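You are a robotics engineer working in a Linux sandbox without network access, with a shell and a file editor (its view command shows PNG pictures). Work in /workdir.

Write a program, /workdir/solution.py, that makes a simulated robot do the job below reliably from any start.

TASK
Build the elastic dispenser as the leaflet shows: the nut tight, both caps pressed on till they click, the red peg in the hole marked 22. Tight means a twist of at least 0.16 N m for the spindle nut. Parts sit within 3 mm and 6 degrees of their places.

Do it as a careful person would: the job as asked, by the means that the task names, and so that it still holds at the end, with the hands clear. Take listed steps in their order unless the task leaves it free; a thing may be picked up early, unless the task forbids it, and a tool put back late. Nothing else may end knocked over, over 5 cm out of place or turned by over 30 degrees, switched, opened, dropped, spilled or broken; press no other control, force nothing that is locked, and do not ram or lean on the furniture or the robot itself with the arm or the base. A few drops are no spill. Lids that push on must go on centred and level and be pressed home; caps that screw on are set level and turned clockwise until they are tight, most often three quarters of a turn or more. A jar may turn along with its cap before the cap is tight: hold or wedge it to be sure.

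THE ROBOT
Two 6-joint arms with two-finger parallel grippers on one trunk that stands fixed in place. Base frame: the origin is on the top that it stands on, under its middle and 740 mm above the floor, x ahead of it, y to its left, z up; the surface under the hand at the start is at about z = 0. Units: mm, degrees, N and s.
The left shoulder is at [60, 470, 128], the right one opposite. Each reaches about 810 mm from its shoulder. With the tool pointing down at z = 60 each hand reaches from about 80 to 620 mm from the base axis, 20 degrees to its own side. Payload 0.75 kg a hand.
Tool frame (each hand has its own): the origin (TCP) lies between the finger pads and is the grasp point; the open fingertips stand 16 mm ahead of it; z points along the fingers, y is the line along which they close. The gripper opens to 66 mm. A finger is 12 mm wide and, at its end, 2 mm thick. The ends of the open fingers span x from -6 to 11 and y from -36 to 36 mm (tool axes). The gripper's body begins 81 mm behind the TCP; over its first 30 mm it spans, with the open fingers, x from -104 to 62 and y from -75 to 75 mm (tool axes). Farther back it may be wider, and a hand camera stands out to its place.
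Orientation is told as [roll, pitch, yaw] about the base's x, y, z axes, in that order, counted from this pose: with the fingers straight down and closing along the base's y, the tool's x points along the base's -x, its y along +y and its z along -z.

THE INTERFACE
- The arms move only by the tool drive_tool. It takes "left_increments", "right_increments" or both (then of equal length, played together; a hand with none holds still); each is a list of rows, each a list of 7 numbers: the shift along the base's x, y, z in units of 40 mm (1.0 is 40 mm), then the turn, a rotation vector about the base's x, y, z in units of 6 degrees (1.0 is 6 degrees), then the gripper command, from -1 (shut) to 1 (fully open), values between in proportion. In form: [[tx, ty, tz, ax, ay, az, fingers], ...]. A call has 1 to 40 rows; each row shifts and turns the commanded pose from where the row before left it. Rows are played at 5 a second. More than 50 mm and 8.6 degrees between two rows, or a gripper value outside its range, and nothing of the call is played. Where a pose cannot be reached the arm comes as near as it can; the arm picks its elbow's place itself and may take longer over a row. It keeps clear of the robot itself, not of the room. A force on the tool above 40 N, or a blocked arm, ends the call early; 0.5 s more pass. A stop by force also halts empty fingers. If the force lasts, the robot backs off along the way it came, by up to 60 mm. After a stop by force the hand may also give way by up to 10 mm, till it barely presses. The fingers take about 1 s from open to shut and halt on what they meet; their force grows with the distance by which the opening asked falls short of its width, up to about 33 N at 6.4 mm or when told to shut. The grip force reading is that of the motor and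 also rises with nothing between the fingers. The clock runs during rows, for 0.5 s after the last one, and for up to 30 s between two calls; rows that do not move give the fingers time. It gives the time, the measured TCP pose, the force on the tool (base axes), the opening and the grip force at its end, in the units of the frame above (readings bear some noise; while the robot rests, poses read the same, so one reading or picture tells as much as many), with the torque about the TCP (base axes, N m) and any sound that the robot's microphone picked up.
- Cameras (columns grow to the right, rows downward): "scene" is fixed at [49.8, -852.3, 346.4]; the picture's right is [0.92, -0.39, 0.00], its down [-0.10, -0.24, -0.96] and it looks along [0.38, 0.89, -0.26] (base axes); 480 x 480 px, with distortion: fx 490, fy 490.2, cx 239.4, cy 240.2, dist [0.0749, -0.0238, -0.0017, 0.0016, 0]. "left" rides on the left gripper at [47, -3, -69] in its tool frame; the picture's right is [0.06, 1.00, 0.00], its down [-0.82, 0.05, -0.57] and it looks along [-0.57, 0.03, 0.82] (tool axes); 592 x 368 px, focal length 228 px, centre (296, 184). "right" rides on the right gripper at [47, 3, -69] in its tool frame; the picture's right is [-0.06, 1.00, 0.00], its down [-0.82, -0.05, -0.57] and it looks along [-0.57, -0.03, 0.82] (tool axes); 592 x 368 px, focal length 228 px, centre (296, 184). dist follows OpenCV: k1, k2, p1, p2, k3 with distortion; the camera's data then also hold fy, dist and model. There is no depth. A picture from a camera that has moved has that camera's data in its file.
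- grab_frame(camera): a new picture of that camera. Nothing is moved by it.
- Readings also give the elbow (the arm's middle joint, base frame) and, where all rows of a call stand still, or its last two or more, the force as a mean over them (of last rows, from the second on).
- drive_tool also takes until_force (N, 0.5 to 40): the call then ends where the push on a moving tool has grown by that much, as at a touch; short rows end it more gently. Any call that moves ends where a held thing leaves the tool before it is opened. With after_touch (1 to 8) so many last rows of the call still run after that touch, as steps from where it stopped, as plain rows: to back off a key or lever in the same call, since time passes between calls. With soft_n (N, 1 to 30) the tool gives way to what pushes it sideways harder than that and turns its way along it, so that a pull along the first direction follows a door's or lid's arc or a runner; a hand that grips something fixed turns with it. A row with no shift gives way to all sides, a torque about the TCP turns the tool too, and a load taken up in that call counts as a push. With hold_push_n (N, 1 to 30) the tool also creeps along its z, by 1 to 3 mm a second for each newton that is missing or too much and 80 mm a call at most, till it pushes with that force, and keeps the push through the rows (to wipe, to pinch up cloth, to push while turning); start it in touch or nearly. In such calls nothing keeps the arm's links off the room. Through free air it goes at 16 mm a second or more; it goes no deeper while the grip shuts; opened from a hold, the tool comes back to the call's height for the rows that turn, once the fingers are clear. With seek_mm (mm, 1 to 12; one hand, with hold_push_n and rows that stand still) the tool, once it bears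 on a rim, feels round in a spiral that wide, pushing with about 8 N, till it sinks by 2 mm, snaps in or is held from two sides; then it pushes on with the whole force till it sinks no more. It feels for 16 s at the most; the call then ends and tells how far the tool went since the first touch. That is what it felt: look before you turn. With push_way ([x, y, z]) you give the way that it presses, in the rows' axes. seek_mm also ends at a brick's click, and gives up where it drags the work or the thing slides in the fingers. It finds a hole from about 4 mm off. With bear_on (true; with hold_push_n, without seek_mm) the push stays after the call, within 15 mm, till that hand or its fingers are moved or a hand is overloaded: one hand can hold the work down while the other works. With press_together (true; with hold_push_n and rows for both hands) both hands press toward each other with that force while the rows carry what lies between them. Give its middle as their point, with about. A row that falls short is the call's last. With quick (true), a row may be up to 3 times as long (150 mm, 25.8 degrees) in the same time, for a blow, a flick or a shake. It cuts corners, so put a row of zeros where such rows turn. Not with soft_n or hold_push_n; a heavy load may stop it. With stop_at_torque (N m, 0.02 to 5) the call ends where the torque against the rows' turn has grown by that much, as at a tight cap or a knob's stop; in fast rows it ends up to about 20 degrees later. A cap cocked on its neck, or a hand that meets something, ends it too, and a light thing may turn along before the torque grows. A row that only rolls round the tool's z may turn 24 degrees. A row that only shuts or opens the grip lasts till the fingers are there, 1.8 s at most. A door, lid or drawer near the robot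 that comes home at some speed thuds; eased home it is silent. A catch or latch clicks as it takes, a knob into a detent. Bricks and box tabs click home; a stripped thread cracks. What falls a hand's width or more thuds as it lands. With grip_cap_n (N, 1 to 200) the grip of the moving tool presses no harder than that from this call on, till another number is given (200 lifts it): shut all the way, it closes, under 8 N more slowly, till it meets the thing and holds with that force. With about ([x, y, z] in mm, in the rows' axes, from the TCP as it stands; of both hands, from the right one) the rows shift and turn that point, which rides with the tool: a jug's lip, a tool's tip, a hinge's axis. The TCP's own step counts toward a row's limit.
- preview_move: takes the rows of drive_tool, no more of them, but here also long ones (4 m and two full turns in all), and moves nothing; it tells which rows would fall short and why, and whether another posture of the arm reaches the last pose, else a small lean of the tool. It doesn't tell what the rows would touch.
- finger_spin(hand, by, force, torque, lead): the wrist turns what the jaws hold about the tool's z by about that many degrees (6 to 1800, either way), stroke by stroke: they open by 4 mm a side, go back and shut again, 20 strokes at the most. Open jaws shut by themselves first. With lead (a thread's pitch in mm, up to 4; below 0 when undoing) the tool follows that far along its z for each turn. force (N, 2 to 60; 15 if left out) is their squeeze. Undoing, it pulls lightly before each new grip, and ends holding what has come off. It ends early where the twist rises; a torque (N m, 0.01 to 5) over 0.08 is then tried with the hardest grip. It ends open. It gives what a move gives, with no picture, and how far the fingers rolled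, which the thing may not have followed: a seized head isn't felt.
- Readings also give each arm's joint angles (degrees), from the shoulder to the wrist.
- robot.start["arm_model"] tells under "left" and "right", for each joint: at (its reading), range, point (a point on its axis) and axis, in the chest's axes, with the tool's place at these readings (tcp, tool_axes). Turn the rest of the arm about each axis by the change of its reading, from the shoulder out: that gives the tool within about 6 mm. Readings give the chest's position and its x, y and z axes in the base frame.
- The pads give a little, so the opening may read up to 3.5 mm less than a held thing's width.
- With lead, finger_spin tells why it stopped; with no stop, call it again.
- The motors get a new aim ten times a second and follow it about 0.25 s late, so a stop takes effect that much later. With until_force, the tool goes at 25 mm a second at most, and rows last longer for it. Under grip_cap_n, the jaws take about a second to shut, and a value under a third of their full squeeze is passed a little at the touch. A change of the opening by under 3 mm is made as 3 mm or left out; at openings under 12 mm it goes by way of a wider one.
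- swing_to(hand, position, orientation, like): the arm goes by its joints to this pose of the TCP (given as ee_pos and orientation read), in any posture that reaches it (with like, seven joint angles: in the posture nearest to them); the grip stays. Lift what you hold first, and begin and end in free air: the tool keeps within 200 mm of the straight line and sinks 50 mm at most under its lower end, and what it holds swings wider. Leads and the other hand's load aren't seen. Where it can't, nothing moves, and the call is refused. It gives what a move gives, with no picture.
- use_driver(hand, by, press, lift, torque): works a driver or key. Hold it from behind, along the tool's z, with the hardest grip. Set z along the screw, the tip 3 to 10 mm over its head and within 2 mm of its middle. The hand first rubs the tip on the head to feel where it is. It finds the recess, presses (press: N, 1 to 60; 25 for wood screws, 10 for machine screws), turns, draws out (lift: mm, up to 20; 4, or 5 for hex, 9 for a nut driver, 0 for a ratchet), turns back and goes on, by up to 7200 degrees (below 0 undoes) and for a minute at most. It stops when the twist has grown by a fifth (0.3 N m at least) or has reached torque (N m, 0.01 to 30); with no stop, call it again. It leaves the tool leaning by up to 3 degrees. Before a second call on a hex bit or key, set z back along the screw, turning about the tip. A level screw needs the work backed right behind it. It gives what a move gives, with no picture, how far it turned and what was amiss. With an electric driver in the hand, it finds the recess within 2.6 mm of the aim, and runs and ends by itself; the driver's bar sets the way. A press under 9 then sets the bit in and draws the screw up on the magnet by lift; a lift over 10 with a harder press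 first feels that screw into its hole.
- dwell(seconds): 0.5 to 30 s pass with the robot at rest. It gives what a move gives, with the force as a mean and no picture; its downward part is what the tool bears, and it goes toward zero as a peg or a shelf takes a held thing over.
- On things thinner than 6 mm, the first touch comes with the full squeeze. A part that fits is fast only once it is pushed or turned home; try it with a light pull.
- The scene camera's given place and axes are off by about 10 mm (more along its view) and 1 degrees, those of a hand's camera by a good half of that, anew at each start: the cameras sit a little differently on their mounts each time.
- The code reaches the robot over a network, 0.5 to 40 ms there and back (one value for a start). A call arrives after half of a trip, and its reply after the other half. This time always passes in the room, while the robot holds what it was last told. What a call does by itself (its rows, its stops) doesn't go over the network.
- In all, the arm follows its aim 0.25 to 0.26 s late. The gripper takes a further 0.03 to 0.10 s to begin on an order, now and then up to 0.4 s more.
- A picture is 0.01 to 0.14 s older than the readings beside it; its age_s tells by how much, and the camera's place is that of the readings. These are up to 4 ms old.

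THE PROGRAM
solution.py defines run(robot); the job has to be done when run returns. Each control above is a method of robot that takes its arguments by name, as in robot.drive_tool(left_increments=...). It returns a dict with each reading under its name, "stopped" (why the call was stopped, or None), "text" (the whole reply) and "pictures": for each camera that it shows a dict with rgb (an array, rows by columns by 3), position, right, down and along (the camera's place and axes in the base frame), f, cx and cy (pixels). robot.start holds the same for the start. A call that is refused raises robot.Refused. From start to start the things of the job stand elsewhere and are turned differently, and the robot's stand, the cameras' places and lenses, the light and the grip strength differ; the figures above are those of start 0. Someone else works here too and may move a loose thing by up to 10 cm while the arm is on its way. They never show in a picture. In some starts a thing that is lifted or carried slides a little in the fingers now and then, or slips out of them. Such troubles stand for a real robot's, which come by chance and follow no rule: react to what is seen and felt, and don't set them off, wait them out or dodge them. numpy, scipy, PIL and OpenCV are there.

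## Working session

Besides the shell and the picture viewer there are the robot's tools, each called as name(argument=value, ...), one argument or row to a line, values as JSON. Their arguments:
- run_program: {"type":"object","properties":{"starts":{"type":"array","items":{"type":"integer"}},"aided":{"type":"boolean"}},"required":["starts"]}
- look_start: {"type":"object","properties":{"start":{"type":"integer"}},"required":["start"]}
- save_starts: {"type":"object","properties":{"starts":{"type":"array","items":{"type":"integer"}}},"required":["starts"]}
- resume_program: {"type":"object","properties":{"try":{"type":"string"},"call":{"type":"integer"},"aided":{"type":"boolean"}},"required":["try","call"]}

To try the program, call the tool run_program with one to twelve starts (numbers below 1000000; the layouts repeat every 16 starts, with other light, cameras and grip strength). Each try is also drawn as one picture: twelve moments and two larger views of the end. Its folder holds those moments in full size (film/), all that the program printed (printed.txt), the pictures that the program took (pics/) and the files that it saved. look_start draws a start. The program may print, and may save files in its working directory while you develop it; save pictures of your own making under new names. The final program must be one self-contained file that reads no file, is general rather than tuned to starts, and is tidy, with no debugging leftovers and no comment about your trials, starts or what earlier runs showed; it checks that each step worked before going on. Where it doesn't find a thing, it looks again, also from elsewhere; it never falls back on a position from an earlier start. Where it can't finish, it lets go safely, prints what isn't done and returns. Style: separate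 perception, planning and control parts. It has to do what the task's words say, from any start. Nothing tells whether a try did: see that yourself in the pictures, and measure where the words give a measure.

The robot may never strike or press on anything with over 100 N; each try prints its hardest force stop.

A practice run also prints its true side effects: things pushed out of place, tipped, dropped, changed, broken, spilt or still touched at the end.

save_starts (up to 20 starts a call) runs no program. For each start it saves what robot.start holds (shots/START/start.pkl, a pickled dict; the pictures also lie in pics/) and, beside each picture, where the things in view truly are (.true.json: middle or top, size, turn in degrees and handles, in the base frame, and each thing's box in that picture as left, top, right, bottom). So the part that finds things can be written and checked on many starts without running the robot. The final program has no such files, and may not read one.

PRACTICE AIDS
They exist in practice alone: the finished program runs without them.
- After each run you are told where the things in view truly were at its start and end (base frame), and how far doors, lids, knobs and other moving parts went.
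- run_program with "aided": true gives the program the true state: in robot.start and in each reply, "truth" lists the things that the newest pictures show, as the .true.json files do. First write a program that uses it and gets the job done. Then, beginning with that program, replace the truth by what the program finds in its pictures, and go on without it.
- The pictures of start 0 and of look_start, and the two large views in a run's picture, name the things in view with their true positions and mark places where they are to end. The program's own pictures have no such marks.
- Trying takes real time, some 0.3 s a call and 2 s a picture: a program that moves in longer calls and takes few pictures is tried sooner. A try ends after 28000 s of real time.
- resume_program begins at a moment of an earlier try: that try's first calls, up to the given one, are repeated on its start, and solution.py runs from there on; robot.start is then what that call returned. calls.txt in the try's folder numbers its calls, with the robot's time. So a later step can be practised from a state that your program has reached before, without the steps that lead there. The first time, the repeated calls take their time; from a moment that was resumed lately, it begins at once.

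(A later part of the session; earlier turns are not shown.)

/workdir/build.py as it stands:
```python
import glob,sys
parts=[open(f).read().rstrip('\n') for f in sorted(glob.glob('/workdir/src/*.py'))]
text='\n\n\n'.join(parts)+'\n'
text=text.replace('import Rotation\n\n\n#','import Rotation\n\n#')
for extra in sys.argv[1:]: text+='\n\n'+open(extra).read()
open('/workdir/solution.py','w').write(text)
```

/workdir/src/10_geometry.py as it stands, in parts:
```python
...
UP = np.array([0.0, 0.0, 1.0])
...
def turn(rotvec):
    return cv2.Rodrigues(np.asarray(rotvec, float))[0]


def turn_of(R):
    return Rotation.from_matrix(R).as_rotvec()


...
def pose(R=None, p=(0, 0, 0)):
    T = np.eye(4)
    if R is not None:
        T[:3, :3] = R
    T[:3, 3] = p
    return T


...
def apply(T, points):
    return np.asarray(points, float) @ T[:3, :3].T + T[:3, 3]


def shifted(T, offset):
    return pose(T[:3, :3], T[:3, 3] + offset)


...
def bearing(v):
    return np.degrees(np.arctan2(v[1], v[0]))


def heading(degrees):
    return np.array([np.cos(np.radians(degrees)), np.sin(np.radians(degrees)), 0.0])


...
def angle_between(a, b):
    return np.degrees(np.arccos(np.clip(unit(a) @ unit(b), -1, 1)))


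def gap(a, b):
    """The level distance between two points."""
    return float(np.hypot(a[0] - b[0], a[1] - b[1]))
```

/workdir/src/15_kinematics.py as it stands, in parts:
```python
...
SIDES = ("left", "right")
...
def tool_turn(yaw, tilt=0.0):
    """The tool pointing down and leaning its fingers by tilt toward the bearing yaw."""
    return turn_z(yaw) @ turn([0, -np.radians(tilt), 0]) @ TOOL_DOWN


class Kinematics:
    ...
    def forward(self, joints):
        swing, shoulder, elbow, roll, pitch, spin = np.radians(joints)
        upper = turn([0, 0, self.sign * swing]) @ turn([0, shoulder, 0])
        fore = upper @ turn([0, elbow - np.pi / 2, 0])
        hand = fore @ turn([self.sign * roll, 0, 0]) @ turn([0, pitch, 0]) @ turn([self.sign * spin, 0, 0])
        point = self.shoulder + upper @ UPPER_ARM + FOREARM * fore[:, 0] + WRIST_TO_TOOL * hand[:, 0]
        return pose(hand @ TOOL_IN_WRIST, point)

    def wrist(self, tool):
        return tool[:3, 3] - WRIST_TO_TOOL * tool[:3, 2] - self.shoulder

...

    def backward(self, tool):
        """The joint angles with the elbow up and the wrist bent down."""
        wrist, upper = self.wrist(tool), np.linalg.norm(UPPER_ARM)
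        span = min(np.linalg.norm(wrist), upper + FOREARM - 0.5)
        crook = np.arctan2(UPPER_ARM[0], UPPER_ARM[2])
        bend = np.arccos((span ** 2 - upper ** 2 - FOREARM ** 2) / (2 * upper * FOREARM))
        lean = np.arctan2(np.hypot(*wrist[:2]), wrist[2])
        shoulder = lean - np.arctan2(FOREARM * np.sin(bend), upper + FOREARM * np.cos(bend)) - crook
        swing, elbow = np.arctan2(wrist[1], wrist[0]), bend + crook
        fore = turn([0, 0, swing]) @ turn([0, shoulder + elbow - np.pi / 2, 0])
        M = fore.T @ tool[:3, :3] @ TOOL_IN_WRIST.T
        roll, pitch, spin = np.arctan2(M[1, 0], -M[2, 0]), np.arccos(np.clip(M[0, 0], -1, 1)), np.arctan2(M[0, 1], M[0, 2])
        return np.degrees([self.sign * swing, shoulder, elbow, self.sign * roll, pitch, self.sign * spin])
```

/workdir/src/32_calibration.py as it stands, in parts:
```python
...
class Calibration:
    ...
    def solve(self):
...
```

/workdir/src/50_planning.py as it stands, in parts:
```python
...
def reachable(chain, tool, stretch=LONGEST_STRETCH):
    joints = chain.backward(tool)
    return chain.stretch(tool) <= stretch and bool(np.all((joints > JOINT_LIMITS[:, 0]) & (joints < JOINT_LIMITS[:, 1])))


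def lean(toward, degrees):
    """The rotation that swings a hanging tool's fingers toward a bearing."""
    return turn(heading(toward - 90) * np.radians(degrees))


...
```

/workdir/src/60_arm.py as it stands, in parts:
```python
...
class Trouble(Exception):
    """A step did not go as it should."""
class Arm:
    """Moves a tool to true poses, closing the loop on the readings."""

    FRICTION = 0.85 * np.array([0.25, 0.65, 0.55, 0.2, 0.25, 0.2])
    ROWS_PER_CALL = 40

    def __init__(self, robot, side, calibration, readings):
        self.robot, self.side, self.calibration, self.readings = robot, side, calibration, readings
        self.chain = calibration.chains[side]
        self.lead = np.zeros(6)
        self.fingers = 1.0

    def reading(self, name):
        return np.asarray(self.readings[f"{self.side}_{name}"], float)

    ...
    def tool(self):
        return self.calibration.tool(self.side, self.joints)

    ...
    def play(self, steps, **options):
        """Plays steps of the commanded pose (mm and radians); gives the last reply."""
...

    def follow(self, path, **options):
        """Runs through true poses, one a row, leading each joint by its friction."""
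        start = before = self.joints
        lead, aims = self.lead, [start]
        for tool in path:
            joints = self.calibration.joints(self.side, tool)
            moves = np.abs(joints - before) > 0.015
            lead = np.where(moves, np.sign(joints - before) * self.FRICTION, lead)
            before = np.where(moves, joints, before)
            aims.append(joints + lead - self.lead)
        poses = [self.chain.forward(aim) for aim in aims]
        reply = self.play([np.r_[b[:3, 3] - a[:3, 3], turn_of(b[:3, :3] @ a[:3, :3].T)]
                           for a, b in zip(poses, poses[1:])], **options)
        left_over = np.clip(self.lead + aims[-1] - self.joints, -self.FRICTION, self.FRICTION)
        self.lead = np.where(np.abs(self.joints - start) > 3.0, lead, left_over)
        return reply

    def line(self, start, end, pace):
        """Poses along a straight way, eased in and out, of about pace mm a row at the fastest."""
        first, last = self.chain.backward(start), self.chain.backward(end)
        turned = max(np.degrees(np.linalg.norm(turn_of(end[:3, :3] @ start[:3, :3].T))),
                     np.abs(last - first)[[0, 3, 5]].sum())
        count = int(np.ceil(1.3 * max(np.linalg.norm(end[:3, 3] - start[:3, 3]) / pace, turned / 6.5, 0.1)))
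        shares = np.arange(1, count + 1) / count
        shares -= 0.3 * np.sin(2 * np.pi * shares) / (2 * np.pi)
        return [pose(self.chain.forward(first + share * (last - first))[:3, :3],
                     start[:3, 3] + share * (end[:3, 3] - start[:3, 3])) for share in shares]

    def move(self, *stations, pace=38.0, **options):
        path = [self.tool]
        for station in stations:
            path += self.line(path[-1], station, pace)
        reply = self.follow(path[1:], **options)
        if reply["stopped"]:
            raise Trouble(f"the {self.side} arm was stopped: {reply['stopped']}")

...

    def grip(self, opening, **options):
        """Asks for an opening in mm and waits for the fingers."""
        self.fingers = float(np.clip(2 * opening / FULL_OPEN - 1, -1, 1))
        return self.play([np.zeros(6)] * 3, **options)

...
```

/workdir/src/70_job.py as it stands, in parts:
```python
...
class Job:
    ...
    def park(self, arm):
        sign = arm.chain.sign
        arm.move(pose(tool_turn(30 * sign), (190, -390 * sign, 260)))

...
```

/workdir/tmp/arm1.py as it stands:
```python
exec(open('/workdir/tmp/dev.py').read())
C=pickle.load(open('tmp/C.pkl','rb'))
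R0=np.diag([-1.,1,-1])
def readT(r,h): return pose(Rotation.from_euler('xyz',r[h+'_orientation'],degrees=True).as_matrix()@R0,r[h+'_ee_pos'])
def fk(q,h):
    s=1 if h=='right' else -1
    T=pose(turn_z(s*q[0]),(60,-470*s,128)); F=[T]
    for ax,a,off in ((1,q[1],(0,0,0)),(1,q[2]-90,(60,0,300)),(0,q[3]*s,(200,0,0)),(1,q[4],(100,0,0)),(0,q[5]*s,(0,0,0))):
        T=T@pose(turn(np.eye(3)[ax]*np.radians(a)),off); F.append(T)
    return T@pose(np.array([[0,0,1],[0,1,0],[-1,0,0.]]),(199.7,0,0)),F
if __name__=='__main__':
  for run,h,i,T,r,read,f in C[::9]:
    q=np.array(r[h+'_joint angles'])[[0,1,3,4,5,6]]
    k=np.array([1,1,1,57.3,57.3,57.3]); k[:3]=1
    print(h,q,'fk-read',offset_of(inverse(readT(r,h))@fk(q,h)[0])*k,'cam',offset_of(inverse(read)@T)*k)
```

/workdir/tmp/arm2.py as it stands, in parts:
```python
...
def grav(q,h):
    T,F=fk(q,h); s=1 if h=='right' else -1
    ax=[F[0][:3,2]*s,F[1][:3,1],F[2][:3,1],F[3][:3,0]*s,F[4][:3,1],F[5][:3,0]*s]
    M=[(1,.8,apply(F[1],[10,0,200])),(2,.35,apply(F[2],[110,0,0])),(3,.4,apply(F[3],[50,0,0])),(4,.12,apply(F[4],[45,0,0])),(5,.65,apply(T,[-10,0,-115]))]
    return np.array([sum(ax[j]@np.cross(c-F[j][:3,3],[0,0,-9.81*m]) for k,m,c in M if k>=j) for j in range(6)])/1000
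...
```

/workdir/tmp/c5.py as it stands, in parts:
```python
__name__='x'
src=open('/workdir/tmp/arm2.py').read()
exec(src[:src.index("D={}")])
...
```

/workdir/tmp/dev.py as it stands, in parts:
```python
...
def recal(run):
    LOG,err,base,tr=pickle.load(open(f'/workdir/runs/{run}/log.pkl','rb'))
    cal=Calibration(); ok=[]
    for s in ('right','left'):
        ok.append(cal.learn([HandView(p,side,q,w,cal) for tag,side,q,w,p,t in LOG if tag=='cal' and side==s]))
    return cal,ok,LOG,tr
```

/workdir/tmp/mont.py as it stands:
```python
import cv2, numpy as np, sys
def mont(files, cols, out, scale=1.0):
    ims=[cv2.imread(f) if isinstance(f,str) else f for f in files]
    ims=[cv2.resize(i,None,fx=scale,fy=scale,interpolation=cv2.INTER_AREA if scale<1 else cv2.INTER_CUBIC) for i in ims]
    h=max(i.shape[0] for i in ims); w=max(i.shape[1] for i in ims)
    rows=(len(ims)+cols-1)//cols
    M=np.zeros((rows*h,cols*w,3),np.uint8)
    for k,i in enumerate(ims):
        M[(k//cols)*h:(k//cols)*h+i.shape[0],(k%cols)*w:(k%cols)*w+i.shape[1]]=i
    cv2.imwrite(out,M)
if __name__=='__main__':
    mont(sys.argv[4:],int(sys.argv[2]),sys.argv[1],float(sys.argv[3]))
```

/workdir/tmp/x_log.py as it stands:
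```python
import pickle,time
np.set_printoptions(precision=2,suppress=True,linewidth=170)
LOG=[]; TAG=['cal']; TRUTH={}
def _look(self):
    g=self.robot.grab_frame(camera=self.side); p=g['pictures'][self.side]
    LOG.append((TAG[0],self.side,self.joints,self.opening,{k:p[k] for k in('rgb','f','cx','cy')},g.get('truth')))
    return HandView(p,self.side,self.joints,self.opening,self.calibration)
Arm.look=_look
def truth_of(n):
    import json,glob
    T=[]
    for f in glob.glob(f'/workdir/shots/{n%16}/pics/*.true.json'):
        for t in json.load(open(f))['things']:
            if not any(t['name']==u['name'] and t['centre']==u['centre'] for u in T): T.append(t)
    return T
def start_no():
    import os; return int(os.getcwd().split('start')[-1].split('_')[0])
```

```bash
cd /workdir; python - <<'E'
import pickle,numpy as np
np.set_printoptions(precision=2,suppress=True,linewidth=170)
L=pickle.load(open('runs/007_start1/log.pkl','rb'))
q0=np.array([50,25,65,0,80,0.])
for h,q,qm,f,t in L: print(q-q0,qm-q0,np.array(f))
E
```

```text
[0. 0. 0. 0. 0. 0.] [-0.04 -0.45  0.22  1.04  0.43 -0.31] [-1.5 -1.6  0.4]
[-3. -3.  3. -3. -3. -3.] [-3.23 -1.57  2.17 -1.58 -2.41 -3.32] [4.  4.4 0.2]
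[0. 0. 0. 0. 0. 0.] [-0.4  -0.33  0.45  0.83  0.48 -0.83] [-3.2 -3.5 -2.3]
[0. 0. 0. 0. 0. 0.] [-0.39 -0.24  0.33  1.11  0.63 -0.76] [-4.2 -3.5 -1.9]
[-3. -3.  3. -3. -3. -3.] [-3.47 -1.55  2.17 -1.31 -2.24 -3.71] [2.8 5.  0.5]
[0. 0. 0. 0. 0. 0.] [-0.32 -0.26  0.96  1.14 -0.18 -0.91] [-3.7 -3.5 -0.5]
[0. 0. 0. 0. 0. 0.] [-0.29 -0.13  0.74  1.13  0.01 -0.88] [-2.3 -3.5 -1.8]
[-3. -3.  3. -3. -3. -3.] [-3.48 -1.45  2.39 -1.3  -2.46 -3.82] [4.  3.4 0.6]
[0. 0. 0. 0. 0. 0.] [-0.23 -0.1   0.36  0.82  0.24 -0.76] [-3.3 -3.6 -1.5]
[0. 0. 0. 0. 0. 0.] [-0.25  0.19 -0.01  1.    0.63 -0.71] [-2.9 -3.4 -0.8]
[-3. -3.  3. -3. -3. -3.] [-3.28 -1.79  2.34 -1.55 -1.98 -3.58] [4.  3.3 0.8]
[0. 0. 0. 0. 0. 0.] [-0.69 -0.58  0.27  0.89  0.82 -1.22] [-3.2 -3.5 -1.4]
[0. 0. 0. 0. 0. 0.] [-0.7  -0.49  0.12  0.98  0.89 -1.14] [-3.2 -3.1 -1.3]
[-3. -3.  3. -3. -3. -3.] [-3.55 -1.89  2.28 -1.19 -2.01 -3.82] [3.9 3.7 0.8]
[0. 0. 0. 0. 0. 0.] [-0.31 -0.27  0.37  1.2   0.72 -0.7 ] [-1.8 -3.1 -1.3]
[0. 0. 0. 0. 0. 0.] [-0.31 -0.24  0.3   1.2   0.76 -0.7 ] [-3.3 -3.3 -0.2]
[-3. -3.  3. -3. -3. -3.] [-3.42 -1.98  2.72 -1.45 -2.06 -3.64] [3.3 3.5 0.5]
[0. 0. 0. 0. 0. 0.] [-0.3  -1.08  1.7   0.99  0.2  -0.66] [-2.9 -3.9 -2.2]
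[0. 0. 0. 0. 0. 0.] [-0.35 -1.05  1.61  1.1   0.25 -0.72] [-2.6 -3.5 -1.5]
[-3. -3.  3. -3. -3. -3.] [-3.34 -1.84  2.52 -1.58 -2.01 -3.44] [2.7 2.7 0.2]
[0. 0. 0. 0. 0. 0.] [-0.48 -0.49  1.03  1.23  0.17 -0.88] [-2.5 -3.9 -1.1]
[0. 0. 0. 0. 0. 0.] [-0.48 -0.46  0.96  1.23  0.21 -0.88] [-3.  -2.5 -1.1]
[-3. -3.  3. -3. -3. -3.] [-3.21 -1.5   2.12 -1.6  -2.04 -3.3 ] [3.  2.8 0.7]
[0. 0. 0. 0. 0. 0.] [-0.26 -0.56  1.32  0.98 -0.25 -0.53] [-3.6 -4.1 -1.6]
[0. 0. 0. 0. 0. 0.] [-0.25 -0.51  1.22  0.97 -0.2  -0.52] [-2.5 -3.  -0.8]
[-3. -3.  3. -3. -3. -3.] [-3.28 -1.64  2.44 -1.5  -2.31 -3.29] [2.8 3.5 0.6]
[0. 0. 0. 0. 0. 0.] [-0.61 -0.06  0.25  0.9   0.32 -0.65] [-3.4 -3.2 -1.8]
[0. 0. 0. 0. 0. 0.] [-0.59 -0.03  0.17  0.89  0.36 -0.63] [-2.2 -3.7 -1.4]
[-3. -3.  3. -3. -3. -3.] [-3.24 -2.06  3.25 -1.39 -2.7  -3.37] [3.4 4.1 1.5]
[0. 0. 0. 0. 0. 0.] [-0.62 -0.58  1.02  1.02  0.07 -0.79] [-2.5 -3.2 -0.7]
[0. 0. 0. 0. 0. 0.] [-0.61 -0.64  1.13  1.02 -0.08 -0.78] [-1.7 -2.7 -1.3]
[-3. -3.  3. -3. -3. -3.] [-3.19 -1.63  2.14 -1.64 -2.02 -3.08] [2.7 3.7 0.4]
[0. 0. 0. 0. 0. 0.] [-0.55 -0.17  0.32  0.9   0.66 -0.69] [-2.6 -3.3 -0.7]
[0. 0. 0. 0. 0. 0.] [-0.53 -0.14  0.24  0.9   0.7  -0.67] [-2.2 -2.7 -1. ]
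[-3. -3.  3. -3. -3. -3.] [-3.03 -1.92  2.84 -1.68 -2.43 -2.91] [3.  4.2 1.2]
[0. 0. 0. 0. 0. 0.] [-0.58 -0.47  0.95  1.08  0.23 -0.55] [-1.9 -3.5 -1.4]
[0. 0. 0. 0. 0. 0.] [-0.56 -0.44  0.87  1.07  0.27 -0.54] [-2.6 -3.4 -1.5]
[ 0.15  0.15 -0.15  0.15  0.15  0.15] [-0.5  -0.42  0.8   1.17  0.23 -0.49] [ 0.4 -1.4  0.4]
[ 0.3  0.3 -0.3  0.3  0.3  0.3] [-0.27 -0.19  0.83  1.24  0.46 -0.38] [-2.8 -3.3 -1. ]
[ 0.45  0.45 -0.45  0.45  0.45  0.45] [-0.14 -0.13  0.84  1.31  0.29 -0.16] [-3.3 -4.7 -1.3]
[ 0.6  0.6 -0.6  0.6  0.6  0.6] [0.19 0.06 0.66 1.34 0.37 0.26] [-2.8 -4.  -2.3]
[ 0.75  0.75 -0.75  0.75  0.75  0.75] [ 0.22  0.64 -0.23  1.93  1.28  0.32] [-3.9 -3.3 -0.6]
[ 0.9  0.9 -0.9  0.9  0.9  0.9] [ 0.24  0.64 -0.24  1.94  1.29  0.24] [-1.5 -2.9 -0.7]
[ 1.05  1.05 -1.05  1.05  1.05  1.05] [ 0.46  0.76 -0.34  2.1   1.35  0.53] [-1.9 -3.6 -1.2]
[ 1.2  1.2 -1.2  1.2  1.2  1.2] [ 0.76  0.82 -0.32  2.06  1.26  0.83] [-2.6 -2.7 -1.5]
[ 1.35  1.35 -1.35  1.35  1.35  1.35] [ 0.85  1.19 -0.87  2.24  1.84  1.02] [-2.6 -3.2 -1. ]
[ 1.5  1.5 -1.5  1.5  1.5  1.5] [ 0.91  1.4  -1.14  2.43  1.99  1.06] [-2.8 -3.  -1.8]
[ 1.65  1.65 -1.65  1.65  1.65  1.65] [ 1.11  1.43 -1.21  2.52  2.02  1.14] [-0.9 -2.2 -0.5]
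[ 1.8  1.8 -1.8  1.8  1.8  1.8] [ 1.37  1.44 -1.18  2.48  1.87  1.4 ] [-0.7 -2.  -0.6]
```

```bash
cd /workdir; cat > tmp/x_noise.py <<'E'
def run(robot):
    job=Job(robot); a=job.arms['right']; R=[]
    a.move(pose(tool_turn(50),(330,-150,150)))
    def rec(tag,cmd): R.append((tag,cmd,a.reading('ee_pos'),a.joints,a.reading('contact_force'),a.reading('orientation')))
    def seq(tag,steps,**o):
        for s in steps:
            s=np.atleast_2d(np.array(s,float)); a.play([np.r_[x,0,0,0] for x in s],**o); rec(tag,s.sum(0))
    d=heading(50)
    seq('pre',[d*10]); seq('zero',[0*d]*8); seq('zero5',[[0*d]*5]*5); seq('tiny',[d*.02]*10); seq('half',[d*.5]*16); seq('two',[d*2]*12)
    seq('back',[-d*.5]*24); seq('down',[-UP*1]*24); seq('slow',[[-UP*.5]*8]*8); seq('uf',[[-UP*.5]*8]*6,until_force=30)
    pickle.dump(R,open('log.pkl','wb'))
E
python build.py tmp/x_log.py tmp/x_noise.py
```

```text
(no output)
```

run_program(
  starts=[3],
)

```text
start 3: the program ran to its end; ended at 112 s after 115 calls; force stops 0; side effects: none; picture: runs/010_start3/film.png
truly, at the start (base frame, mm): dispenser base middle [360.0, 80.0, 49.0], turned -90.0 degrees; brake washer middle [500.0, 215.0, 23.0], turned -90.0 degrees; reel turntable middle [179.0, 309.0, 30.0], turned -109.0 degrees; elastic roll middle [414.0, 422.0, 29.0], turned 4.0 degrees; reel cover middle [476.0, -252.0, 22.0], turned -25.0 degrees; guide roller middle [468.0, 268.0, 24.0], turned 159.0 degrees; guide roller middle [409.0, 296.0, 24.0], turned 36.0 degrees; guide roller middle [532.0, 49.0, 24.0], turned 163.0 degrees; bridge plate middle [263.0, -175.0, 27.0], turned -90.0 degrees; length peg middle [457.0, 169.0, 30.0], turned 113.0 degrees; spindle nut middle [323.0,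 -302.0, 8.0], turned -170.0 degrees; pin cap middle [348.0, -131.0, 21.0], turned 21.0 degrees; pin cap middle [383.0, -227.0, 21.0], turned -113.0 degrees; red scrunchie middle [360.0, 514.0, 14.0], its own corners [[337.0, 530.0, 14.0], [340.0, 494.0, 13.0], [384.0, 497.0, 13.0], [383.0, 530.0, 14.0]], 71% lying open; ribbon reel middle [450.0, 514.0, 15.0], turned -90.0 degrees; dispenser kit board middle [485.0, 80.0, 14.0], turned -90.0 degrees
truly, at the end (base frame, mm): dispenser base middle [360.0, 80.0, 49.0], turned -90.0 degrees; brake washer middle [500.0, 215.0, 23.0], turned -90.0 degrees; reel turntable middle [179.0, 309.0, 30.0], turned -109.0 degrees; elastic roll middle [414.0, 422.0, 29.0], turned 4.0 degrees; reel cover middle [476.0, -252.0, 22.0], turned -25.0 degrees; guide roller middle [468.0, 268.0, 24.0], turned 159.0 degrees; guide roller middle [409.0, 296.0, 24.0], turned 36.0 degrees; guide roller middle [532.0, 49.0, 24.0], turned 163.0 degrees; bridge plate middle [263.0, -175.0, 27.0], turned -90.0 degrees; length peg middle [457.0, 169.0, 30.0], turned 113.0 degrees; pin cap middle [348.0, -131.0, 21.0], turned 21.0 degrees; pin cap middle [383.0, -227.0, 21.0], turned -113.0 degrees; dispenser kit board middle [485.0, 80.0, 14.0], turned -90.0 degrees; teal scrunchie middle [235.0, -358.0, 14.0], its own corners [[223.0, -333.0, 15.0], [211.0, -375.0, 13.0], [255.0, -378.0, 13.0], [248.0, -332.0, 14.0]], 71% lying open; red scrunchie middle [360.0, 514.0, 14.0], its own corners [[337.0, 530.0, 14.0], [340.0, 494.0, 13.0], [384.0, 497.0, 13.0], [383.0, 530.0, 14.0]], 71% lying open; small dish middle [235.0, -400.0, 5.0], turned -90.0 degrees
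```

```bash
cd /workdir; python - <<'E'
exec(open('/workdir/tmp/dev.py').read())
R=pickle.load(open('runs/010_start3/log.pkl','rb')); B=np.array([heading(50),heading(140),UP]); c=np.zeros(3); out={}
for tag,cmd,p,q,f,o in R:
    c+=cmd; out.setdefault(tag,[]).append(np.r_[B@(p-R[0][2]-c+R[0][1]),B@f,o[:2]])
np.set_printoptions(precision=1,linewidth=200)
for k,v in out.items(): print(k); print(np.array(v).T[[0,1,2,3,5]])
E
```

```text
pre
[[ 0. ]
 [ 0. ]
 [ 0. ]
 [-3.5]
 [-1.2]]
zero
[[ 0.7  0.9  0.9  1.   1.1  1.2  1.3  1.4]
 [-0.1  0.1 -0.   0.1  0.  -0.   0.   0. ]
 [-0.2 -0.2 -0.1 -0.1  0.   0.   0.1  0.1]
 [-3.3 -3.7 -3.9 -2.8 -2.9 -3.  -2.1 -1.8]
 [-0.2 -0.3 -0.9 -0.5 -1.4 -1.1 -1.1 -1.3]]
zero5
[[ 1.6  1.7  1.8  1.9  2. ]
 [ 0.  -0.4 -0.4 -0.5 -0.4]
 [ 0.2  0.3  0.4  0.4  0.4]
 [-1.6 -2.3 -1.7 -2.5 -2.3]
 [-0.7 -0.7 -0.5  0.2 -0.3]]
tiny
[[ 2.1  2.   2.1  2.1  2.1  2.1  2.2  2.2  2.2  2.2]
 [-0.5 -0.5 -0.4 -0.5 -0.5 -0.5 -0.4 -0.5 -0.5 -0.5]
 [ 0.4  0.4  0.4  0.4  0.4  0.4  0.4  0.4  0.4  0.4]
 [-1.8 -1.3 -1.8 -0.9 -1.5 -0.7 -1.8 -1.3 -1.9 -1.6]
 [ 0.4  0.  -1.4 -0.2 -0.5 -1.1  0.4  0.5 -0.3  0.2]]
half
[[ 1.7  1.2  0.7 -0.2  0.3  0.1 -0.3  0.1 -0.3  0.3 -0.1  0.5  0.2  0.6  0.2  0.4]
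 [-0.5 -0.4 -0.2 -0.1 -0.2 -0.4 -0.3 -0.4 -0.4 -0.5 -0.4 -0.4 -0.4 -0.4 -0.4 -0.3]
 [ 0.4  0.4  0.4  0.1  0.2  0.1  0.2 -0.5 -0.4 -0.2 -0.2  0.1 -0.2 -0.3 -0.2 -0.5]
 [-1.7 -1.2 -1.7 -2.6 -2.9 -2.4 -3.7 -3.  -3.4 -3.3 -3.4 -3.4 -3.3 -2.7 -4.  -3.7]
 [-0.7  0.3 -0.2 -1.  -1.1 -1.3 -1.2 -1.1 -1.5 -0.9 -1.1 -1.1 -1.3 -0.9 -1.3 -1.3]]
two
[[-0.3  1.   0.  -0.3 -0.7 -0.8 -0.4 -0.   0.2  0.4  0.1 -0.3]
 [-0.4 -0.4 -0.5 -0.4 -0.3 -0.4 -0.3 -0.6 -0.3 -0.3 -0.4 -0.4]
 [-0.6 -0.7 -0.8  0.  -0.3 -0.6  0.   0.  -0.4 -0.9 -0.8 -0.5]
 [-3.7 -3.5 -4.  -3.4 -3.5 -4.  -5.  -3.7 -4.  -2.2 -3.5 -4.1]
 [-1.3  0.  -0.9 -1.  -0.8 -0.4 -1.7 -0.7 -1.  -0.9 -1.9 -1. ]]
back
[[ 0.3  0.8  1.5  2.2  2.7  3.4  3.9  3.8  4.   4.3  3.6  4.1  4.2  4.6  3.9  4.1  4.3  4.5  5.   4.   4.3  4.7  4.1  4.5]
 [-0.4 -0.4 -0.4 -0.4 -0.4 -0.3 -0.3 -0.3 -0.3 -0.4 -0.4 -0.3 -0.3 -0.3 -0.3 -0.3 -0.  -0.1 -0.3 -0.4 -0.4 -0.4 -0.2 -0.2]
 [-0.4 -0.4 -0.4 -0.4 -0.4 -0.7 -1.2 -1.7 -2.2 -2.9 -5.1 -5.3 -5.6 -5.6 -6.1 -6.5 -6.9 -7.3 -7.7 -7.  -7.2 -7.2 -7.2 -7.3]
 [-3.3 -1.5 -1.7 -0.2  0.2  1.1  1.8  2.9  3.2  3.3  4.4  3.4  4.2  3.7  4.8  4.7  3.7  3.5  4.5  4.2  3.3  3.1  4.5  4.3]
 [-0.3  0.4 -1.1 -0.1  0.9  1.4  0.7  0.8  0.   0.5  0.9  1.  -0.3  0.3  0.4  0.3 -0.4  0.   0.5  0.2  2.1  0.1  0.7  1.2]]
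down
[[ 3.8  3.2  3.2  3.6  3.1  3.   3.3  3.2  3.2  3.1  3.5  3.5  3.8  3.7  3.   3.   3.2  3.5  3.5  3.6  3.2  3.2  3.2  2.8]
 [-0.3 -0.6 -0.5 -0.5 -0.4 -0.5 -0.4 -0.5 -0.3 -0.4 -0.4 -0.5 -0.5 -0.5 -0.7 -0.5 -0.5 -0.5 -0.6 -0.7 -0.6 -0.6 -0.7 -0.7]
 [-6.7 -6.7 -6.7 -5.7 -5.5 -5.5 -4.5 -3.5 -4.  -3.  -2.3 -2.2 -1.3 -0.4 -2.2 -2.  -1.1 -0.4  0.4  0.7  1.1  1.2  1.1  1. ]
 [ 3.4  4.   4.7  4.4  4.5  3.6  1.6  2.3  3.2  3.3  2.1  2.5  1.7  2.8  3.4  2.8  1.6  1.8  1.9  1.8  1.9  1.9  2.1  1.8]
 [ 0.9  0.9  0.2  0.   0.   0.6  0.4  0.6  0.4  1.1  0.4  0.6  0.5  1.2  0.7  2.1  1.5  0.9  1.3  1.4  1.   1.   1.4  0.2]]
slow
[[ 3.1  3.   3.2  3.   2.6  2.2  2.3  2.8]
 [-0.4 -0.7 -0.6 -0.7 -0.9 -0.6 -0.7 -0.8]
 [ 2.9  3.3  5.   4.1  3.3  3.8  3.4  3.9]
 [ 0.9  0.3  0.9 -0.3 -0.3  0.3  0.9 -0.3]
 [ 1.5  1.6  1.3  1.8  1.4  1.3  0.4  1.6]]
uf
[[ 2.4  2.4  3.   1.7  2.2  2.2]
 [-0.9 -0.9 -0.9 -0.8 -0.9 -0.9]
 [ 4.7  5.4  4.9  3.4  3.2  3.7]
 [ 0.8  0.6 -0.9  1.7 -0.2 -0.1]
 [ 0.7  1.2  1.8  0.7  0.5  1.2]]
```

```bash
cd /workdir; python - <<'E'
p='/workdir/src/60_arm.py'; s=open(p).read()
a=s.index('    def follow'); b=s.index('    def line')
s=s[:a]+'''    def follow(self, path, **options):
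        """Runs through joint readings, one a row, leading each joint by its friction."""
        start = before = self.joints
        lead, aims = self.lead, [start]
        for joints in path:
            moves = np.abs(joints - before) > self.LEAST_MOVE
            lead = np.where(moves, np.sign(joints - before) * self.FRICTION, lead)
            before = np.where(moves, joints, before)
            aims.append(joints + lead - self.lead)
        poses = [self.chain.forward(aim) for aim in aims]
        reply = self.play([np.r_[b[:3, 3] - a[:3, 3], turn_of(b[:3, :3] @ a[:3, :3].T)]
                           for a, b in zip(poses, poses[1:])], **options)
        left_over = np.clip(self.lead + aims[-1] - self.joints, -self.FRICTION, self.FRICTION)
        self.lead = np.where(np.abs(self.joints - start) > 3.0, lead, left_over)
        if reply["stopped"]:
            raise Trouble(f"the {self.side} arm was stopped: {reply['stopped']}")

'''+s[b:]
a=s.index('        reply = self.follow(path[1:]'); b=s.index('    def grip')
s=s[:a]+'''        self.follow([self.calibration.joints(self.side, tool) for tool in path[1:]], **options)

    def nudge(self, point, aim, drop=0.0):
        """Lowers the tool by drop while the wrist alone swings a point of it over the aim."""
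        joints = self.calibration.joints(self.side, shifted(self.tool, -drop * UP)) if drop else self.joints
        where = apply(self.calibration.tool(self.side, joints), point)
        levers = np.array([apply(self.calibration.tool(self.side, joints + np.eye(6)[k]), point) - where for k in (3, 4)])
        joints[3:5] += np.linalg.solve(levers[:, :2].T, self.GAIN * (aim - where)[:2])
        self.follow([(self.joints + joints) / 2, joints])

'''+s[b:]
s=s.replace("    ROWS_PER_CALL = 40\n","    LEAST_MOVE = np.array([0.08, 0.08, 0.08, 0.04, 0.04, 0.08])\n    GAIN = 0.8\n    ROWS_PER_CALL = 40\n")
open(p,'w').write(s)
E
cat > tmp/x_noise.py <<'E'
def run(robot):
    job=Job(robot); a=job.arms['right']; job.park(job.arms['left']); Z=np.zeros(3)
    for fr in (0.6,0.9):
      Arm.FRICTION=fr*np.array([0.25, 0.65, 0.55, 0.2, 0.25, 0.2])
      for p,yaw,tilt in (((330,-150,130),50,0),((400,-50,130),50,20),((250,-300,130),0,0),((365,60,130),60,30),((350,-60,130),140,0)):
        T=pose(tool_turn(yaw,tilt),p); o=[]
        def rec(): o.append(f'{gap(a.tool[:3,3],p):.1f}')
        a.move(shifted(T,60*UP),shifted(T,8*UP)); rec(); o.append(f'(z{a.tool[2,3]-p[2]-8:.0f})'); a.move(T,pace=5); rec(); o.append(f'(z{a.tool[2,3]-p[2]:.0f})')
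        for k in range(5): a.nudge(Z,T[:3,3]); rec()
        o.append('|'); z=a.tool[2,3]
        for k in range(8): a.nudge(Z,T[:3,3],2.5); rec()
        print(*o,f'dz {a.tool[2,3]-z:.0f}',round(angle_between(a.tool[:3,2],T[:3,2]),1))
        a.move(shifted(T,60*UP))
E
python build.py tmp/x_log.py tmp/x_noise.py
```

```text
(no output)
```

run_program(
  starts=[3],
)

```text
start 3: the program ran to its end; ended at 187 s after 161 calls; force stops 0; side effects: none; picture: runs/011_start3/film.png
truly, at the start (base frame, mm): dispenser base middle [360.0, 80.0, 49.0], turned -90.0 degrees; brake washer middle [500.0, 215.0, 23.0], turned -90.0 degrees; reel turntable middle [179.0, 309.0, 30.0], turned -109.0 degrees; elastic roll middle [414.0, 422.0, 29.0], turned 4.0 degrees; reel cover middle [476.0, -252.0, 22.0], turned -25.0 degrees; guide roller middle [468.0, 268.0, 24.0], turned 159.0 degrees; guide roller middle [409.0, 296.0, 24.0], turned 36.0 degrees; guide roller middle [532.0, 49.0, 24.0], turned 163.0 degrees; bridge plate middle [263.0, -175.0, 27.0], turned -90.0 degrees; length peg middle [457.0, 169.0, 30.0], turned 113.0 degrees; spindle nut middle [323.0, -302.0, 8.0], turned -170.0 degrees; pin cap middle [348.0, -131.0, 21.0], turned 21.0 degrees; pin cap middle [383.0, -227.0, 21.0], turned -113.0 degrees; red scrunchie middle [360.0, 514.0, 14.0], its own corners [[337.0, 530.0, 14.0], [340.0, 494.0, 13.0], [384.0, 497.0, 13.0], [383.0, 530.0, 14.0]], 71% lying open; ribbon reel middle [450.0, 514.0, 15.0], turned -90.0 degrees; dispenser kit board middle [485.0, 80.0, 14.0], turned -90.0 degrees
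truly, at the end (base frame, mm): dispenser base middle [360.0, 80.0, 49.0], turned -90.0 degrees; brake washer middle [500.0, 215.0, 23.0], turned -90.0 degrees; reel turntable middle [179.0, 309.0, 30.0], turned -109.0 degrees; elastic roll middle [414.0, 422.0, 29.0], turned 4.0 degrees; reel cover middle [476.0, -252.0, 22.0], turned -25.0 degrees; guide roller middle [468.0, 268.0, 24.0], turned 159.0 degrees; guide roller middle [409.0, 296.0, 24.0], turned 36.0 degrees; guide roller middle [532.0, 49.0, 24.0], turned 163.0 degrees; bridge plate middle [263.0, -175.0, 27.0], turned -90.0 degrees; length peg middle [457.0, 169.0, 30.0], turned 113.0 degrees; spindle nut middle [323.0, -302.0, 8.0], turned -170.0 degrees; pin cap middle [348.0, -131.0, 21.0], turned 21.0 degrees; dispenser kit board middle [485.0, 80.0, 14.0], turned -90.0 degrees; red scrunchie middle [360.0, 514.0, 14.0], its own corners [[337.0, 530.0, 14.0], [340.0, 494.0, 13.0], [384.0, 497.0, 13.0], [383.0, 530.0, 14.0]], 71% lying open; dispenser leaflet middle [669.0, 80.0, 145.0], turned -90.0 degrees; pink hair claw middle [360.0, 596.0, 19.0], turned -90.0 degrees
4.4 (z5) 1.2 (z-2) 1.0 0.7 0.2 0.2 0.2 | 0.9 1.1 0.5 0.7 1.3 1.0 1.3 1.0 dz -38 1.0
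0.3 (z2) 0.5 (z-2) 0.6 1.3 0.9 0.5 0.2 | 1.0 0.9 0.6 0.7 0.6 0.2 1.6 2.6 dz -42 1.9
1.8 (z19) 1.8 (z-2) 0.8 0.9 1.3 0.7 0.7 | 1.2 0.6 0.7 0.1 0.6 1.0 1.0 1.4 dz -33 2.6
3.1 (z-10) 0.5 (z-10) 0.7 0.6 0.4 0.5 0.7 | 1.3 2.7 2.5 3.2 3.2 2.4 3.0 3.3 dz -33 1.6
1.5 (z-5) 1.7 (z-7) 1.1 0.7 1.0 0.8 0.8 | 2.6 2.6 1.5 0.9 0.6 2.8 3.1 1.9 dz -26 1.0
4.3 (z2) 1.5 (z-1) 1.1 0.6 0.7 0.6 0.8 | 0.4 1.2 0.4 0.1 0.1 0.3 0.3 0.3 dz -34 0.9
1.7 (z-6) 0.5 (z-0) 0.5 0.6 0.6 1.7 0.3 | 0.4 0.8 0.8 0.5 0.4 0.3 0.8 0.5 dz -29 0.3
3.3 (z13) 0.4 (z-0) 0.6 0.8 0.7 0.7 0.1 | 0.6 2.0 0.8 0.1 0.3 0.4 0.8 1.0 dz -32 2.4
5.0 (z-14) 0.5 (z-6) 2.3 0.7 0.3 0.2 0.0 | 1.7 0.8 0.6 0.4 1.5 1.3 0.1 0.5 dz -22 0.6
1.2 (z-0) 0.3 (z-6) 0.1 0.0 0.1 0.3 0.6 | 1.8 2.0 2.2 2.5 2.9 3.3 4.2 4.6 dz -41 0.8
```

```bash
cd /workdir; python - <<'E'
p='/workdir/src/60_arm.py'; s=open(p).read()
a=s.index('        left_over = np.clip'); b=s.index('        if reply["stopped"]:\n            raise')
s=s[:a]+'''        moved = self.joints - start
        stuck = np.clip(self.lead + aims[-1] - self.joints, -self.FRICTION, self.FRICTION)
        sliding = np.where(np.abs(moved) > 1.5, lead, np.sign(moved) * self.FRICTION)
        self.lead = np.where(np.abs(moved) > 2 * self.LEAST_MOVE, sliding, stuck)
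'''+s[b:]
open(p,'w').write(s)
E
cat > tmp/x_noise.py <<'E'
def run(robot):
    job=Job(robot); R=[]; rng=np.random.default_rng(1)
    for side in('right','left'):
        job.park(job.arms['left' if side=='right' else 'right']); a=job.arms[side]; s=a.chain.sign
        cmd=[a.tool]
        def go(T):
            path=[cmd[0]]+a.line(cmd[0],T,38); q0=a.chain.backward(path[-2])
            a.play([np.r_[y[:3,3]-x[:3,3],turn_of(y[:3,:3]@x[:3,:3].T)] for x,y in zip(path,path[1:])]); cmd[0]=T
            R.append((side,a.chain.backward(T),a.joints,a.chain.backward(T)-q0,a.reading('contact_force'),a.reading('wrist_torque')))
        n=0
        while n<22:
            p=np.array([rng.uniform(200,480),-s*rng.uniform(-100,400),rng.uniform(130,200)]); w=bearing(p-a.chain.shoulder)
            T=pose(lean(w,rng.uniform(0,30))@lean(w+90,rng.uniform(-10,10))@tool_turn(w+rng.uniform(-60,60)),p)
            if not reachable(a.chain,T): continue
            go(T); n+=1
    pickle.dump(R,open('log.pkl','wb'))
E
python build.py tmp/x_log.py tmp/x_noise.py
```

```text
(no output)
```

run_program(
  starts=[3,20],
)

```text
start 3: the program ran to its end; ended at 159 s after 46 calls; force stops 0; side effects: none; picture: runs/012_start3/film.png
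truly, at the start (base frame, mm): dispenser base middle [360.0, 80.0, 49.0], turned -90.0 degrees; brake washer middle [500.0, 215.0, 23.0], turned -90.0 degrees; reel turntable middle [179.0, 309.0, 30.0], turned -109.0 degrees; elastic roll middle [414.0, 422.0, 29.0], turned 4.0 degrees; reel cover middle [476.0, -252.0, 22.0], turned -25.0 degrees; guide roller middle [468.0, 268.0, 24.0], turned 159.0 degrees; guide roller middle [409.0, 296.0, 24.0], turned 36.0 degrees; guide roller middle [532.0, 49.0, 24.0], turned 163.0 degrees; bridge plate middle [263.0, -175.0, 27.0], turned -90.0 degrees; length peg middle [457.0, 169.0, 30.0], turned 113.0 degrees; spindle nut middle [323.0, -302.0, 8.0], turned -170.0 degrees; pin cap middle [348.0, -131.0, 21.0], turned 21.0 degrees; pin cap middle [383.0, -227.0, 21.0], turned -113.0 degrees; red scrunchie middle [360.0, 514.0, 14.0], its own corners [[337.0, 530.0, 14.0], [340.0, 494.0, 13.0], [384.0, 497.0, 13.0], [383.0, 530.0, 14.0]], 71% lying open; ribbon reel middle [450.0, 514.0, 15.0], turned -90.0 degrees; dispenser kit board middle [485.0, 80.0, 14.0], turned -90.0 degrees
truly, at the end (base frame, mm): dispenser base middle [360.0, 80.0, 49.0], turned -90.0 degrees; brake washer middle [500.0, 215.0, 23.0], turned -90.0 degrees; reel turntable middle [179.0, 309.0, 30.0], turned -109.0 degrees; elastic roll middle [414.0, 422.0, 29.0], turned 4.0 degrees; reel cover middle [476.0, -252.0, 22.0], turned -25.0 degrees; guide roller middle [468.0, 268.0, 24.0], turned 159.0 degrees; guide roller middle [409.0, 296.0, 24.0], turned 36.0 degrees; guide roller middle [532.0, 49.0, 24.0], turned 163.0 degrees; bridge plate middle [263.0, -175.0, 27.0], turned -90.0 degrees; length peg middle [457.0, 169.0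, 30.0], turned 113.0 degrees; spindle nut middle [323.0, -302.0, 8.0], turned -170.0 degrees; pin cap middle [348.0, -131.0, 21.0], turned 21.0 degrees; pin cap middle [383.0, -227.0, 21.0], turned -113.0 degrees; red scrunchie middle [360.0, 514.0, 14.0], its own corners [[337.0, 530.0, 14.0], [340.0, 494.0, 13.0], [384.0, 497.0, 13.0], [383.0, 530.0, 14.0]], 71% lying open; ribbon reel middle [450.0, 514.0, 15.0], turned -90.0 degrees; order tray middle [405.0, 555.0, 6.0], turned -90.0 degrees

start 20: the program ran to its end; ended at 158 s after 46 calls; force stops 0; side effects: none; picture: runs/012_start20/film.png
truly, at the start (base frame, mm): dispenser base middle [336.0, 47.0, 49.0], turned -73.0 degrees; brake washer middle [500.0, 165.0, 23.0], turned -90.0 degrees; reel turntable middle [259.0, 317.0, 33.0], turned -118.0 degrees; elastic roll middle [492.0, 343.0, 29.0], turned 41.0 degrees; reel cover middle [503.0, -275.0, 22.0], turned 143.0 degrees; guide roller middle [432.0, -151.0, 24.0], turned 39.0 degrees; guide roller middle [500.0, 37.0, 24.0], turned -90.0 degrees; guide roller middle [504.0, -132.0, 24.0], turned -173.0 degrees; bridge plate middle [263.0, -225.0, 27.0], turned -90.0 degrees; length peg middle [483.0, 109.0, 30.0], turned -52.0 degrees; spindle nut middle [371.0, -329.0, 20.0], turned 57.0 degrees; pin cap middle [313.0, -360.0, 9.0], turned 146.0 degrees; pin cap middle [362.0, -230.0, 21.0], turned -166.0 degrees; dispenser kit board middle [485.0, 30.0, 14.0], turned -90.0 degrees; red scrunchie middle [360.0, 464.0, 14.0], its own corners [[337.0, 480.0, 14.0], [340.0, 444.0, 13.0], [384.0, 447.0, 13.0], [383.0, 480.0, 14.0]], 71% lying open; ribbon reel middle [450.0, 464.0, 15.0], turned -90.0 degrees
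truly, at the end (base frame, mm): dispenser base middle [336.0, 47.0, 49.0], turned -73.0 degrees; brake washer middle [500.0, 165.0, 23.0], turned -90.0 degrees; reel turntable middle [259.0, 317.0, 33.0], turned -118.0 degrees; elastic roll middle [492.0, 343.0, 29.0], turned 41.0 degrees; reel cover middle [503.0, -275.0, 22.0], turned 143.0 degrees; guide roller middle [432.0, -151.0, 24.0], turned 39.0 degrees; guide roller middle [500.0, 37.0, 24.0], turned -90.0 degrees; guide roller middle [504.0, -132.0, 24.0], turned -173.0 degrees; bridge plate middle [263.0, -225.0, 27.0], turned -90.0 degrees; length peg middle [483.0, 109.0, 30.0], turned -52.0 degrees; spindle nut middle [371.0, -329.0, 20.0], turned 57.0 degrees; pin cap middle [313.0, -360.0, 9.0], turned 146.0 degrees; pin cap middle [362.0, -230.0, 21.0], turned -166.0 degrees; red scrunchie middle [360.0, 464.0, 14.0], its own corners [[337.0, 480.0, 14.0], [340.0, 444.0, 13.0], [384.0, 447.0, 13.0], [383.0, 480.0, 14.0]], 71% lying open; ribbon reel middle [450.0, 464.0, 15.0], turned -90.0 degrees; order tray middle [405.0, 505.0, 6.0], turned -90.0 degrees
```

```bash
cd /workdir; export OMP_NUM_THREADS=1; cat > tmp/sag2.py <<'E'
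__name__='x'
src=open('/workdir/tmp/arm2.py').read()
exec(src[:src.index("D={}")])
for run in('012_start3','012_start20'):
  R=pickle.load(open(f'runs/{run}/log.pkl','rb'))
  for side in SIDES:
    K=Kinematics(side); d=[r for r in R if r[0]==side]
    qc,q,dq=(np.array([r[k] for r in d]) for k in(1,2,3)); g=np.array([grav(x,side) for x in q]); s=np.tanh(dq/.05)
    # constant command offset: shift in base frame, turn in tool frame
    def res(x):
        o=np.array([K.backward(shifted(K.forward(c),x[:3])@pose(turn(np.radians(x[3:6])))) for c in qc])-q
        return np.r_[(o-x[6:12]*g-x[12:18]*s).ravel(),x[:6]*.02,x[6:12]*.02]
    f=least_squares(res,np.zeros(18)); print(run,side,f.x[:6],'k',f.x[6:12],'b',f.x[12:],'rms',f.fun[:-12].reshape(-1,6).std(0))
E
python tmp/sag2.py
```

```text
012_start3 left [-0.54 -0.54  3.32  0.22 -0.77  0.17] k [ 0.   -0.15 -0.12 -1.07 -0.88 -2.09] b [0.28 0.5  0.47 0.1  0.12 0.32] rms [0.15 0.17 0.22 0.17 0.17 0.22]
012_start3 right [-1.29 -2.   13.02 -1.4  -0.61 -0.04] k [ 0.   -0.18 -0.21 -2.01  1.13  4.23] b [0.24 0.67 0.5  0.01 0.11 0.33] rms [0.11 0.17 0.25 0.12 0.19 0.19]
012_start20 left [ 0.79 -0.29  2.38  0.22 -0.72  0.14] k [ 0.   -0.16 -0.1  -0.95 -1.17  0.47] b [0.28 0.58 0.55 0.06 0.08 0.37] rms [0.28 0.15 0.21 0.18 0.19 0.33]
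012_start20 right [-1.31 -2.01 10.44 -0.93 -0.95  0.09] k [-0.   -0.17 -0.16 -1.14 -0.43 -1.25] b [0.23 0.73 0.71 0.12 0.16 0.28] rms [0.19 0.19 0.31 0.14 0.23 0.18]
```

```bash
cd /workdir; python - <<'E'
p='/workdir/src/60_arm.py'; s=open(p).read()
s=s.replace("    FRICTION = 0.85 * np.array([0.25, 0.65, 0.55, 0.2, 0.25, 0.2])\n","    FRICTION = np.array([0.22, 0.55, 0.5, 0.1, 0.11, 0.28])\n    SAG = np.array([0.0, -0.0027, 0.0, 0.0, 0.0, 0.0])\n")
s=s.replace("aims.append(joints + lead - self.lead)","aims.append(joints + lead - self.lead + self.SAG * (self.chain.radius(joints) - self.chain.radius(start)))")
open(p,'w').write(s)
p='/workdir/src/15_kinematics.py'; s=open(p).read()
s=s.replace('''    def backward(''','''    def radius(self, joints):
        """How far out from the shoulder the wrist stands."""
        return float(np.hypot(*self.wrist(self.forward(joints))[:2]))

    def backward(''')
open(p,'w').write(s)
E
cat > tmp/x_noise.py <<'E'
def run(robot):
    job=Job(robot); a=job.arms['right']; job.park(job.arms['left']); Z=np.zeros(3)
    for step in (2.5,5):
      for p,yaw,tilt in (((330,-150,130),50,0),((400,-50,130),50,20),((250,-300,130),0,0),((365,60,130),60,30),((350,-60,130),140,0)):
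        T=pose(tool_turn(yaw,tilt),p); o=[]
        def rec(): o.append(f'{gap(a.tool[:3,3],p):.1f}')
        a.move(shifted(T,60*UP),shifted(T,8*UP)); rec(); o.append(f'(z{a.tool[2,3]-p[2]-8:.0f})'); a.move(T,pace=5); rec(); o.append(f'(z{a.tool[2,3]-p[2]:.0f})')
        for k in range(4): a.nudge(Z,T[:3,3]); rec()
        o.append('|'); z=a.tool[2,3]
        for k in range(8): a.nudge(Z,T[:3,3],step); rec()
        print(*o,f'dz {a.tool[2,3]-z:.0f}',round(angle_between(a.tool[:3,2],T[:3,2]),1))
        a.move(shifted(T,60*UP))
E
python build.py tmp/x_log.py tmp/x_noise.py
```

```text
(no output)
```

run_program(
  starts=[3],
)

```text
start 3: the program ran to its end; ended at 176 s after 151 calls; force stops 0; side effects: none; picture: runs/013_start3/film.png
truly, at the start (base frame, mm): dispenser base middle [360.0, 80.0, 49.0], turned -90.0 degrees; brake washer middle [500.0, 215.0, 23.0], turned -90.0 degrees; reel turntable middle [179.0, 309.0, 30.0], turned -109.0 degrees; elastic roll middle [414.0, 422.0, 29.0], turned 4.0 degrees; reel cover middle [476.0, -252.0, 22.0], turned -25.0 degrees; guide roller middle [468.0, 268.0, 24.0], turned 159.0 degrees; guide roller middle [409.0, 296.0, 24.0], turned 36.0 degrees; guide roller middle [532.0, 49.0, 24.0], turned 163.0 degrees; bridge plate middle [263.0, -175.0, 27.0], turned -90.0 degrees; length peg middle [457.0, 169.0, 30.0], turned 113.0 degrees; spindle nut middle [323.0, -302.0, 8.0], turned -170.0 degrees; pin cap middle [348.0, -131.0, 21.0], turned 21.0 degrees; pin cap middle [383.0, -227.0, 21.0], turned -113.0 degrees; red scrunchie middle [360.0, 514.0, 14.0], its own corners [[337.0, 530.0, 14.0], [340.0, 494.0, 13.0], [384.0, 497.0, 13.0], [383.0, 530.0, 14.0]], 71% lying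 open; ribbon reel middle [450.0, 514.0, 15.0], turned -90.0 degrees; dispenser kit board middle [485.0, 80.0, 14.0], turned -90.0 degrees
truly, at the end (base frame, mm): dispenser base middle [360.0, 80.0, 49.0], turned -90.0 degrees; brake washer middle [500.0, 215.0, 23.0], turned -90.0 degrees; reel turntable middle [179.0, 309.0, 30.0], turned -109.0 degrees; elastic roll middle [414.0, 422.0, 29.0], turned 4.0 degrees; reel cover middle [476.0, -252.0, 22.0], turned -25.0 degrees; guide roller middle [468.0, 268.0, 24.0], turned 159.0 degrees; guide roller middle [409.0, 296.0, 24.0], turned 36.0 degrees; guide roller middle [532.0, 49.0, 24.0], turned 163.0 degrees; bridge plate middle [263.0, -175.0, 27.0], turned -90.0 degrees; length peg middle [457.0, 169.0, 30.0], turned 113.0 degrees; spindle nut middle [323.0, -302.0, 8.0], turned -170.0 degrees; pin cap middle [348.0, -131.0, 21.0], turned 21.0 degrees; dispenser kit board middle [485.0, 80.0, 14.0], turned -90.0 degrees; red scrunchie middle [360.0, 514.0, 14.0], its own corners [[337.0, 530.0, 14.0], [340.0, 494.0, 13.0], [384.0, 497.0, 13.0], [383.0, 530.0, 14.0]], 71% lying open; dispenser leaflet middle [669.0, 80.0, 145.0], turned -90.0 degrees; pink hair claw middle [360.0, 596.0, 19.0], turned -90.0 degrees
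5.0 (z0) 0.5 (z0) 1.6 0.8 0.3 0.5 | 2.1 0.4 0.4 0.3 0.3 0.3 0.4 1.1 dz -17 0.4
5.2 (z1) 0.7 (z-0) 1.7 1.8 0.5 0.6 | 1.0 0.3 0.3 0.9 0.2 0.2 0.2 0.1 dz -21 0.3
3.2 (z12) 0.4 (z-1) 0.6 0.6 0.8 1.3 | 0.6 0.5 0.3 0.5 0.5 0.6 0.3 1.3 dz -19 0.4
1.6 (z-6) 0.2 (z-7) 0.2 1.9 1.0 0.4 | 2.3 2.3 0.9 1.8 1.4 0.6 1.8 0.4 dz -14 0.6
2.7 (z-6) 0.6 (z-6) 0.8 1.6 0.3 0.4 | 1.0 1.2 0.8 0.5 0.8 0.7 1.2 0.4 dz -14 0.1
3.5 (z1) 1.2 (z-4) 0.9 0.9 1.0 0.6 | 0.9 0.5 0.1 0.2 0.2 0.4 0.2 0.1 dz -39 0.5
3.5 (z-1) 1.1 (z-1) 0.9 1.6 0.7 0.7 | 1.3 0.7 0.5 0.4 0.5 0.8 0.4 0.8 dz -41 0.6
3.8 (z14) 1.2 (z-2) 0.9 0.9 1.1 0.3 | 0.7 0.5 0.8 0.8 1.4 1.0 0.7 0.3 dz -39 0.5
0.1 (z-9) 0.5 (z-2) 0.2 0.0 0.1 1.0 | 0.8 0.6 0.7 0.5 0.6 0.4 0.5 0.5 dz -34 0.2
1.4 (z2) 1.3 (z-5) 1.1 1.2 0.1 0.2 | 0.4 0.5 0.3 0.6 0.0 0.9 0.9 0.4 dz -36 0.4
```

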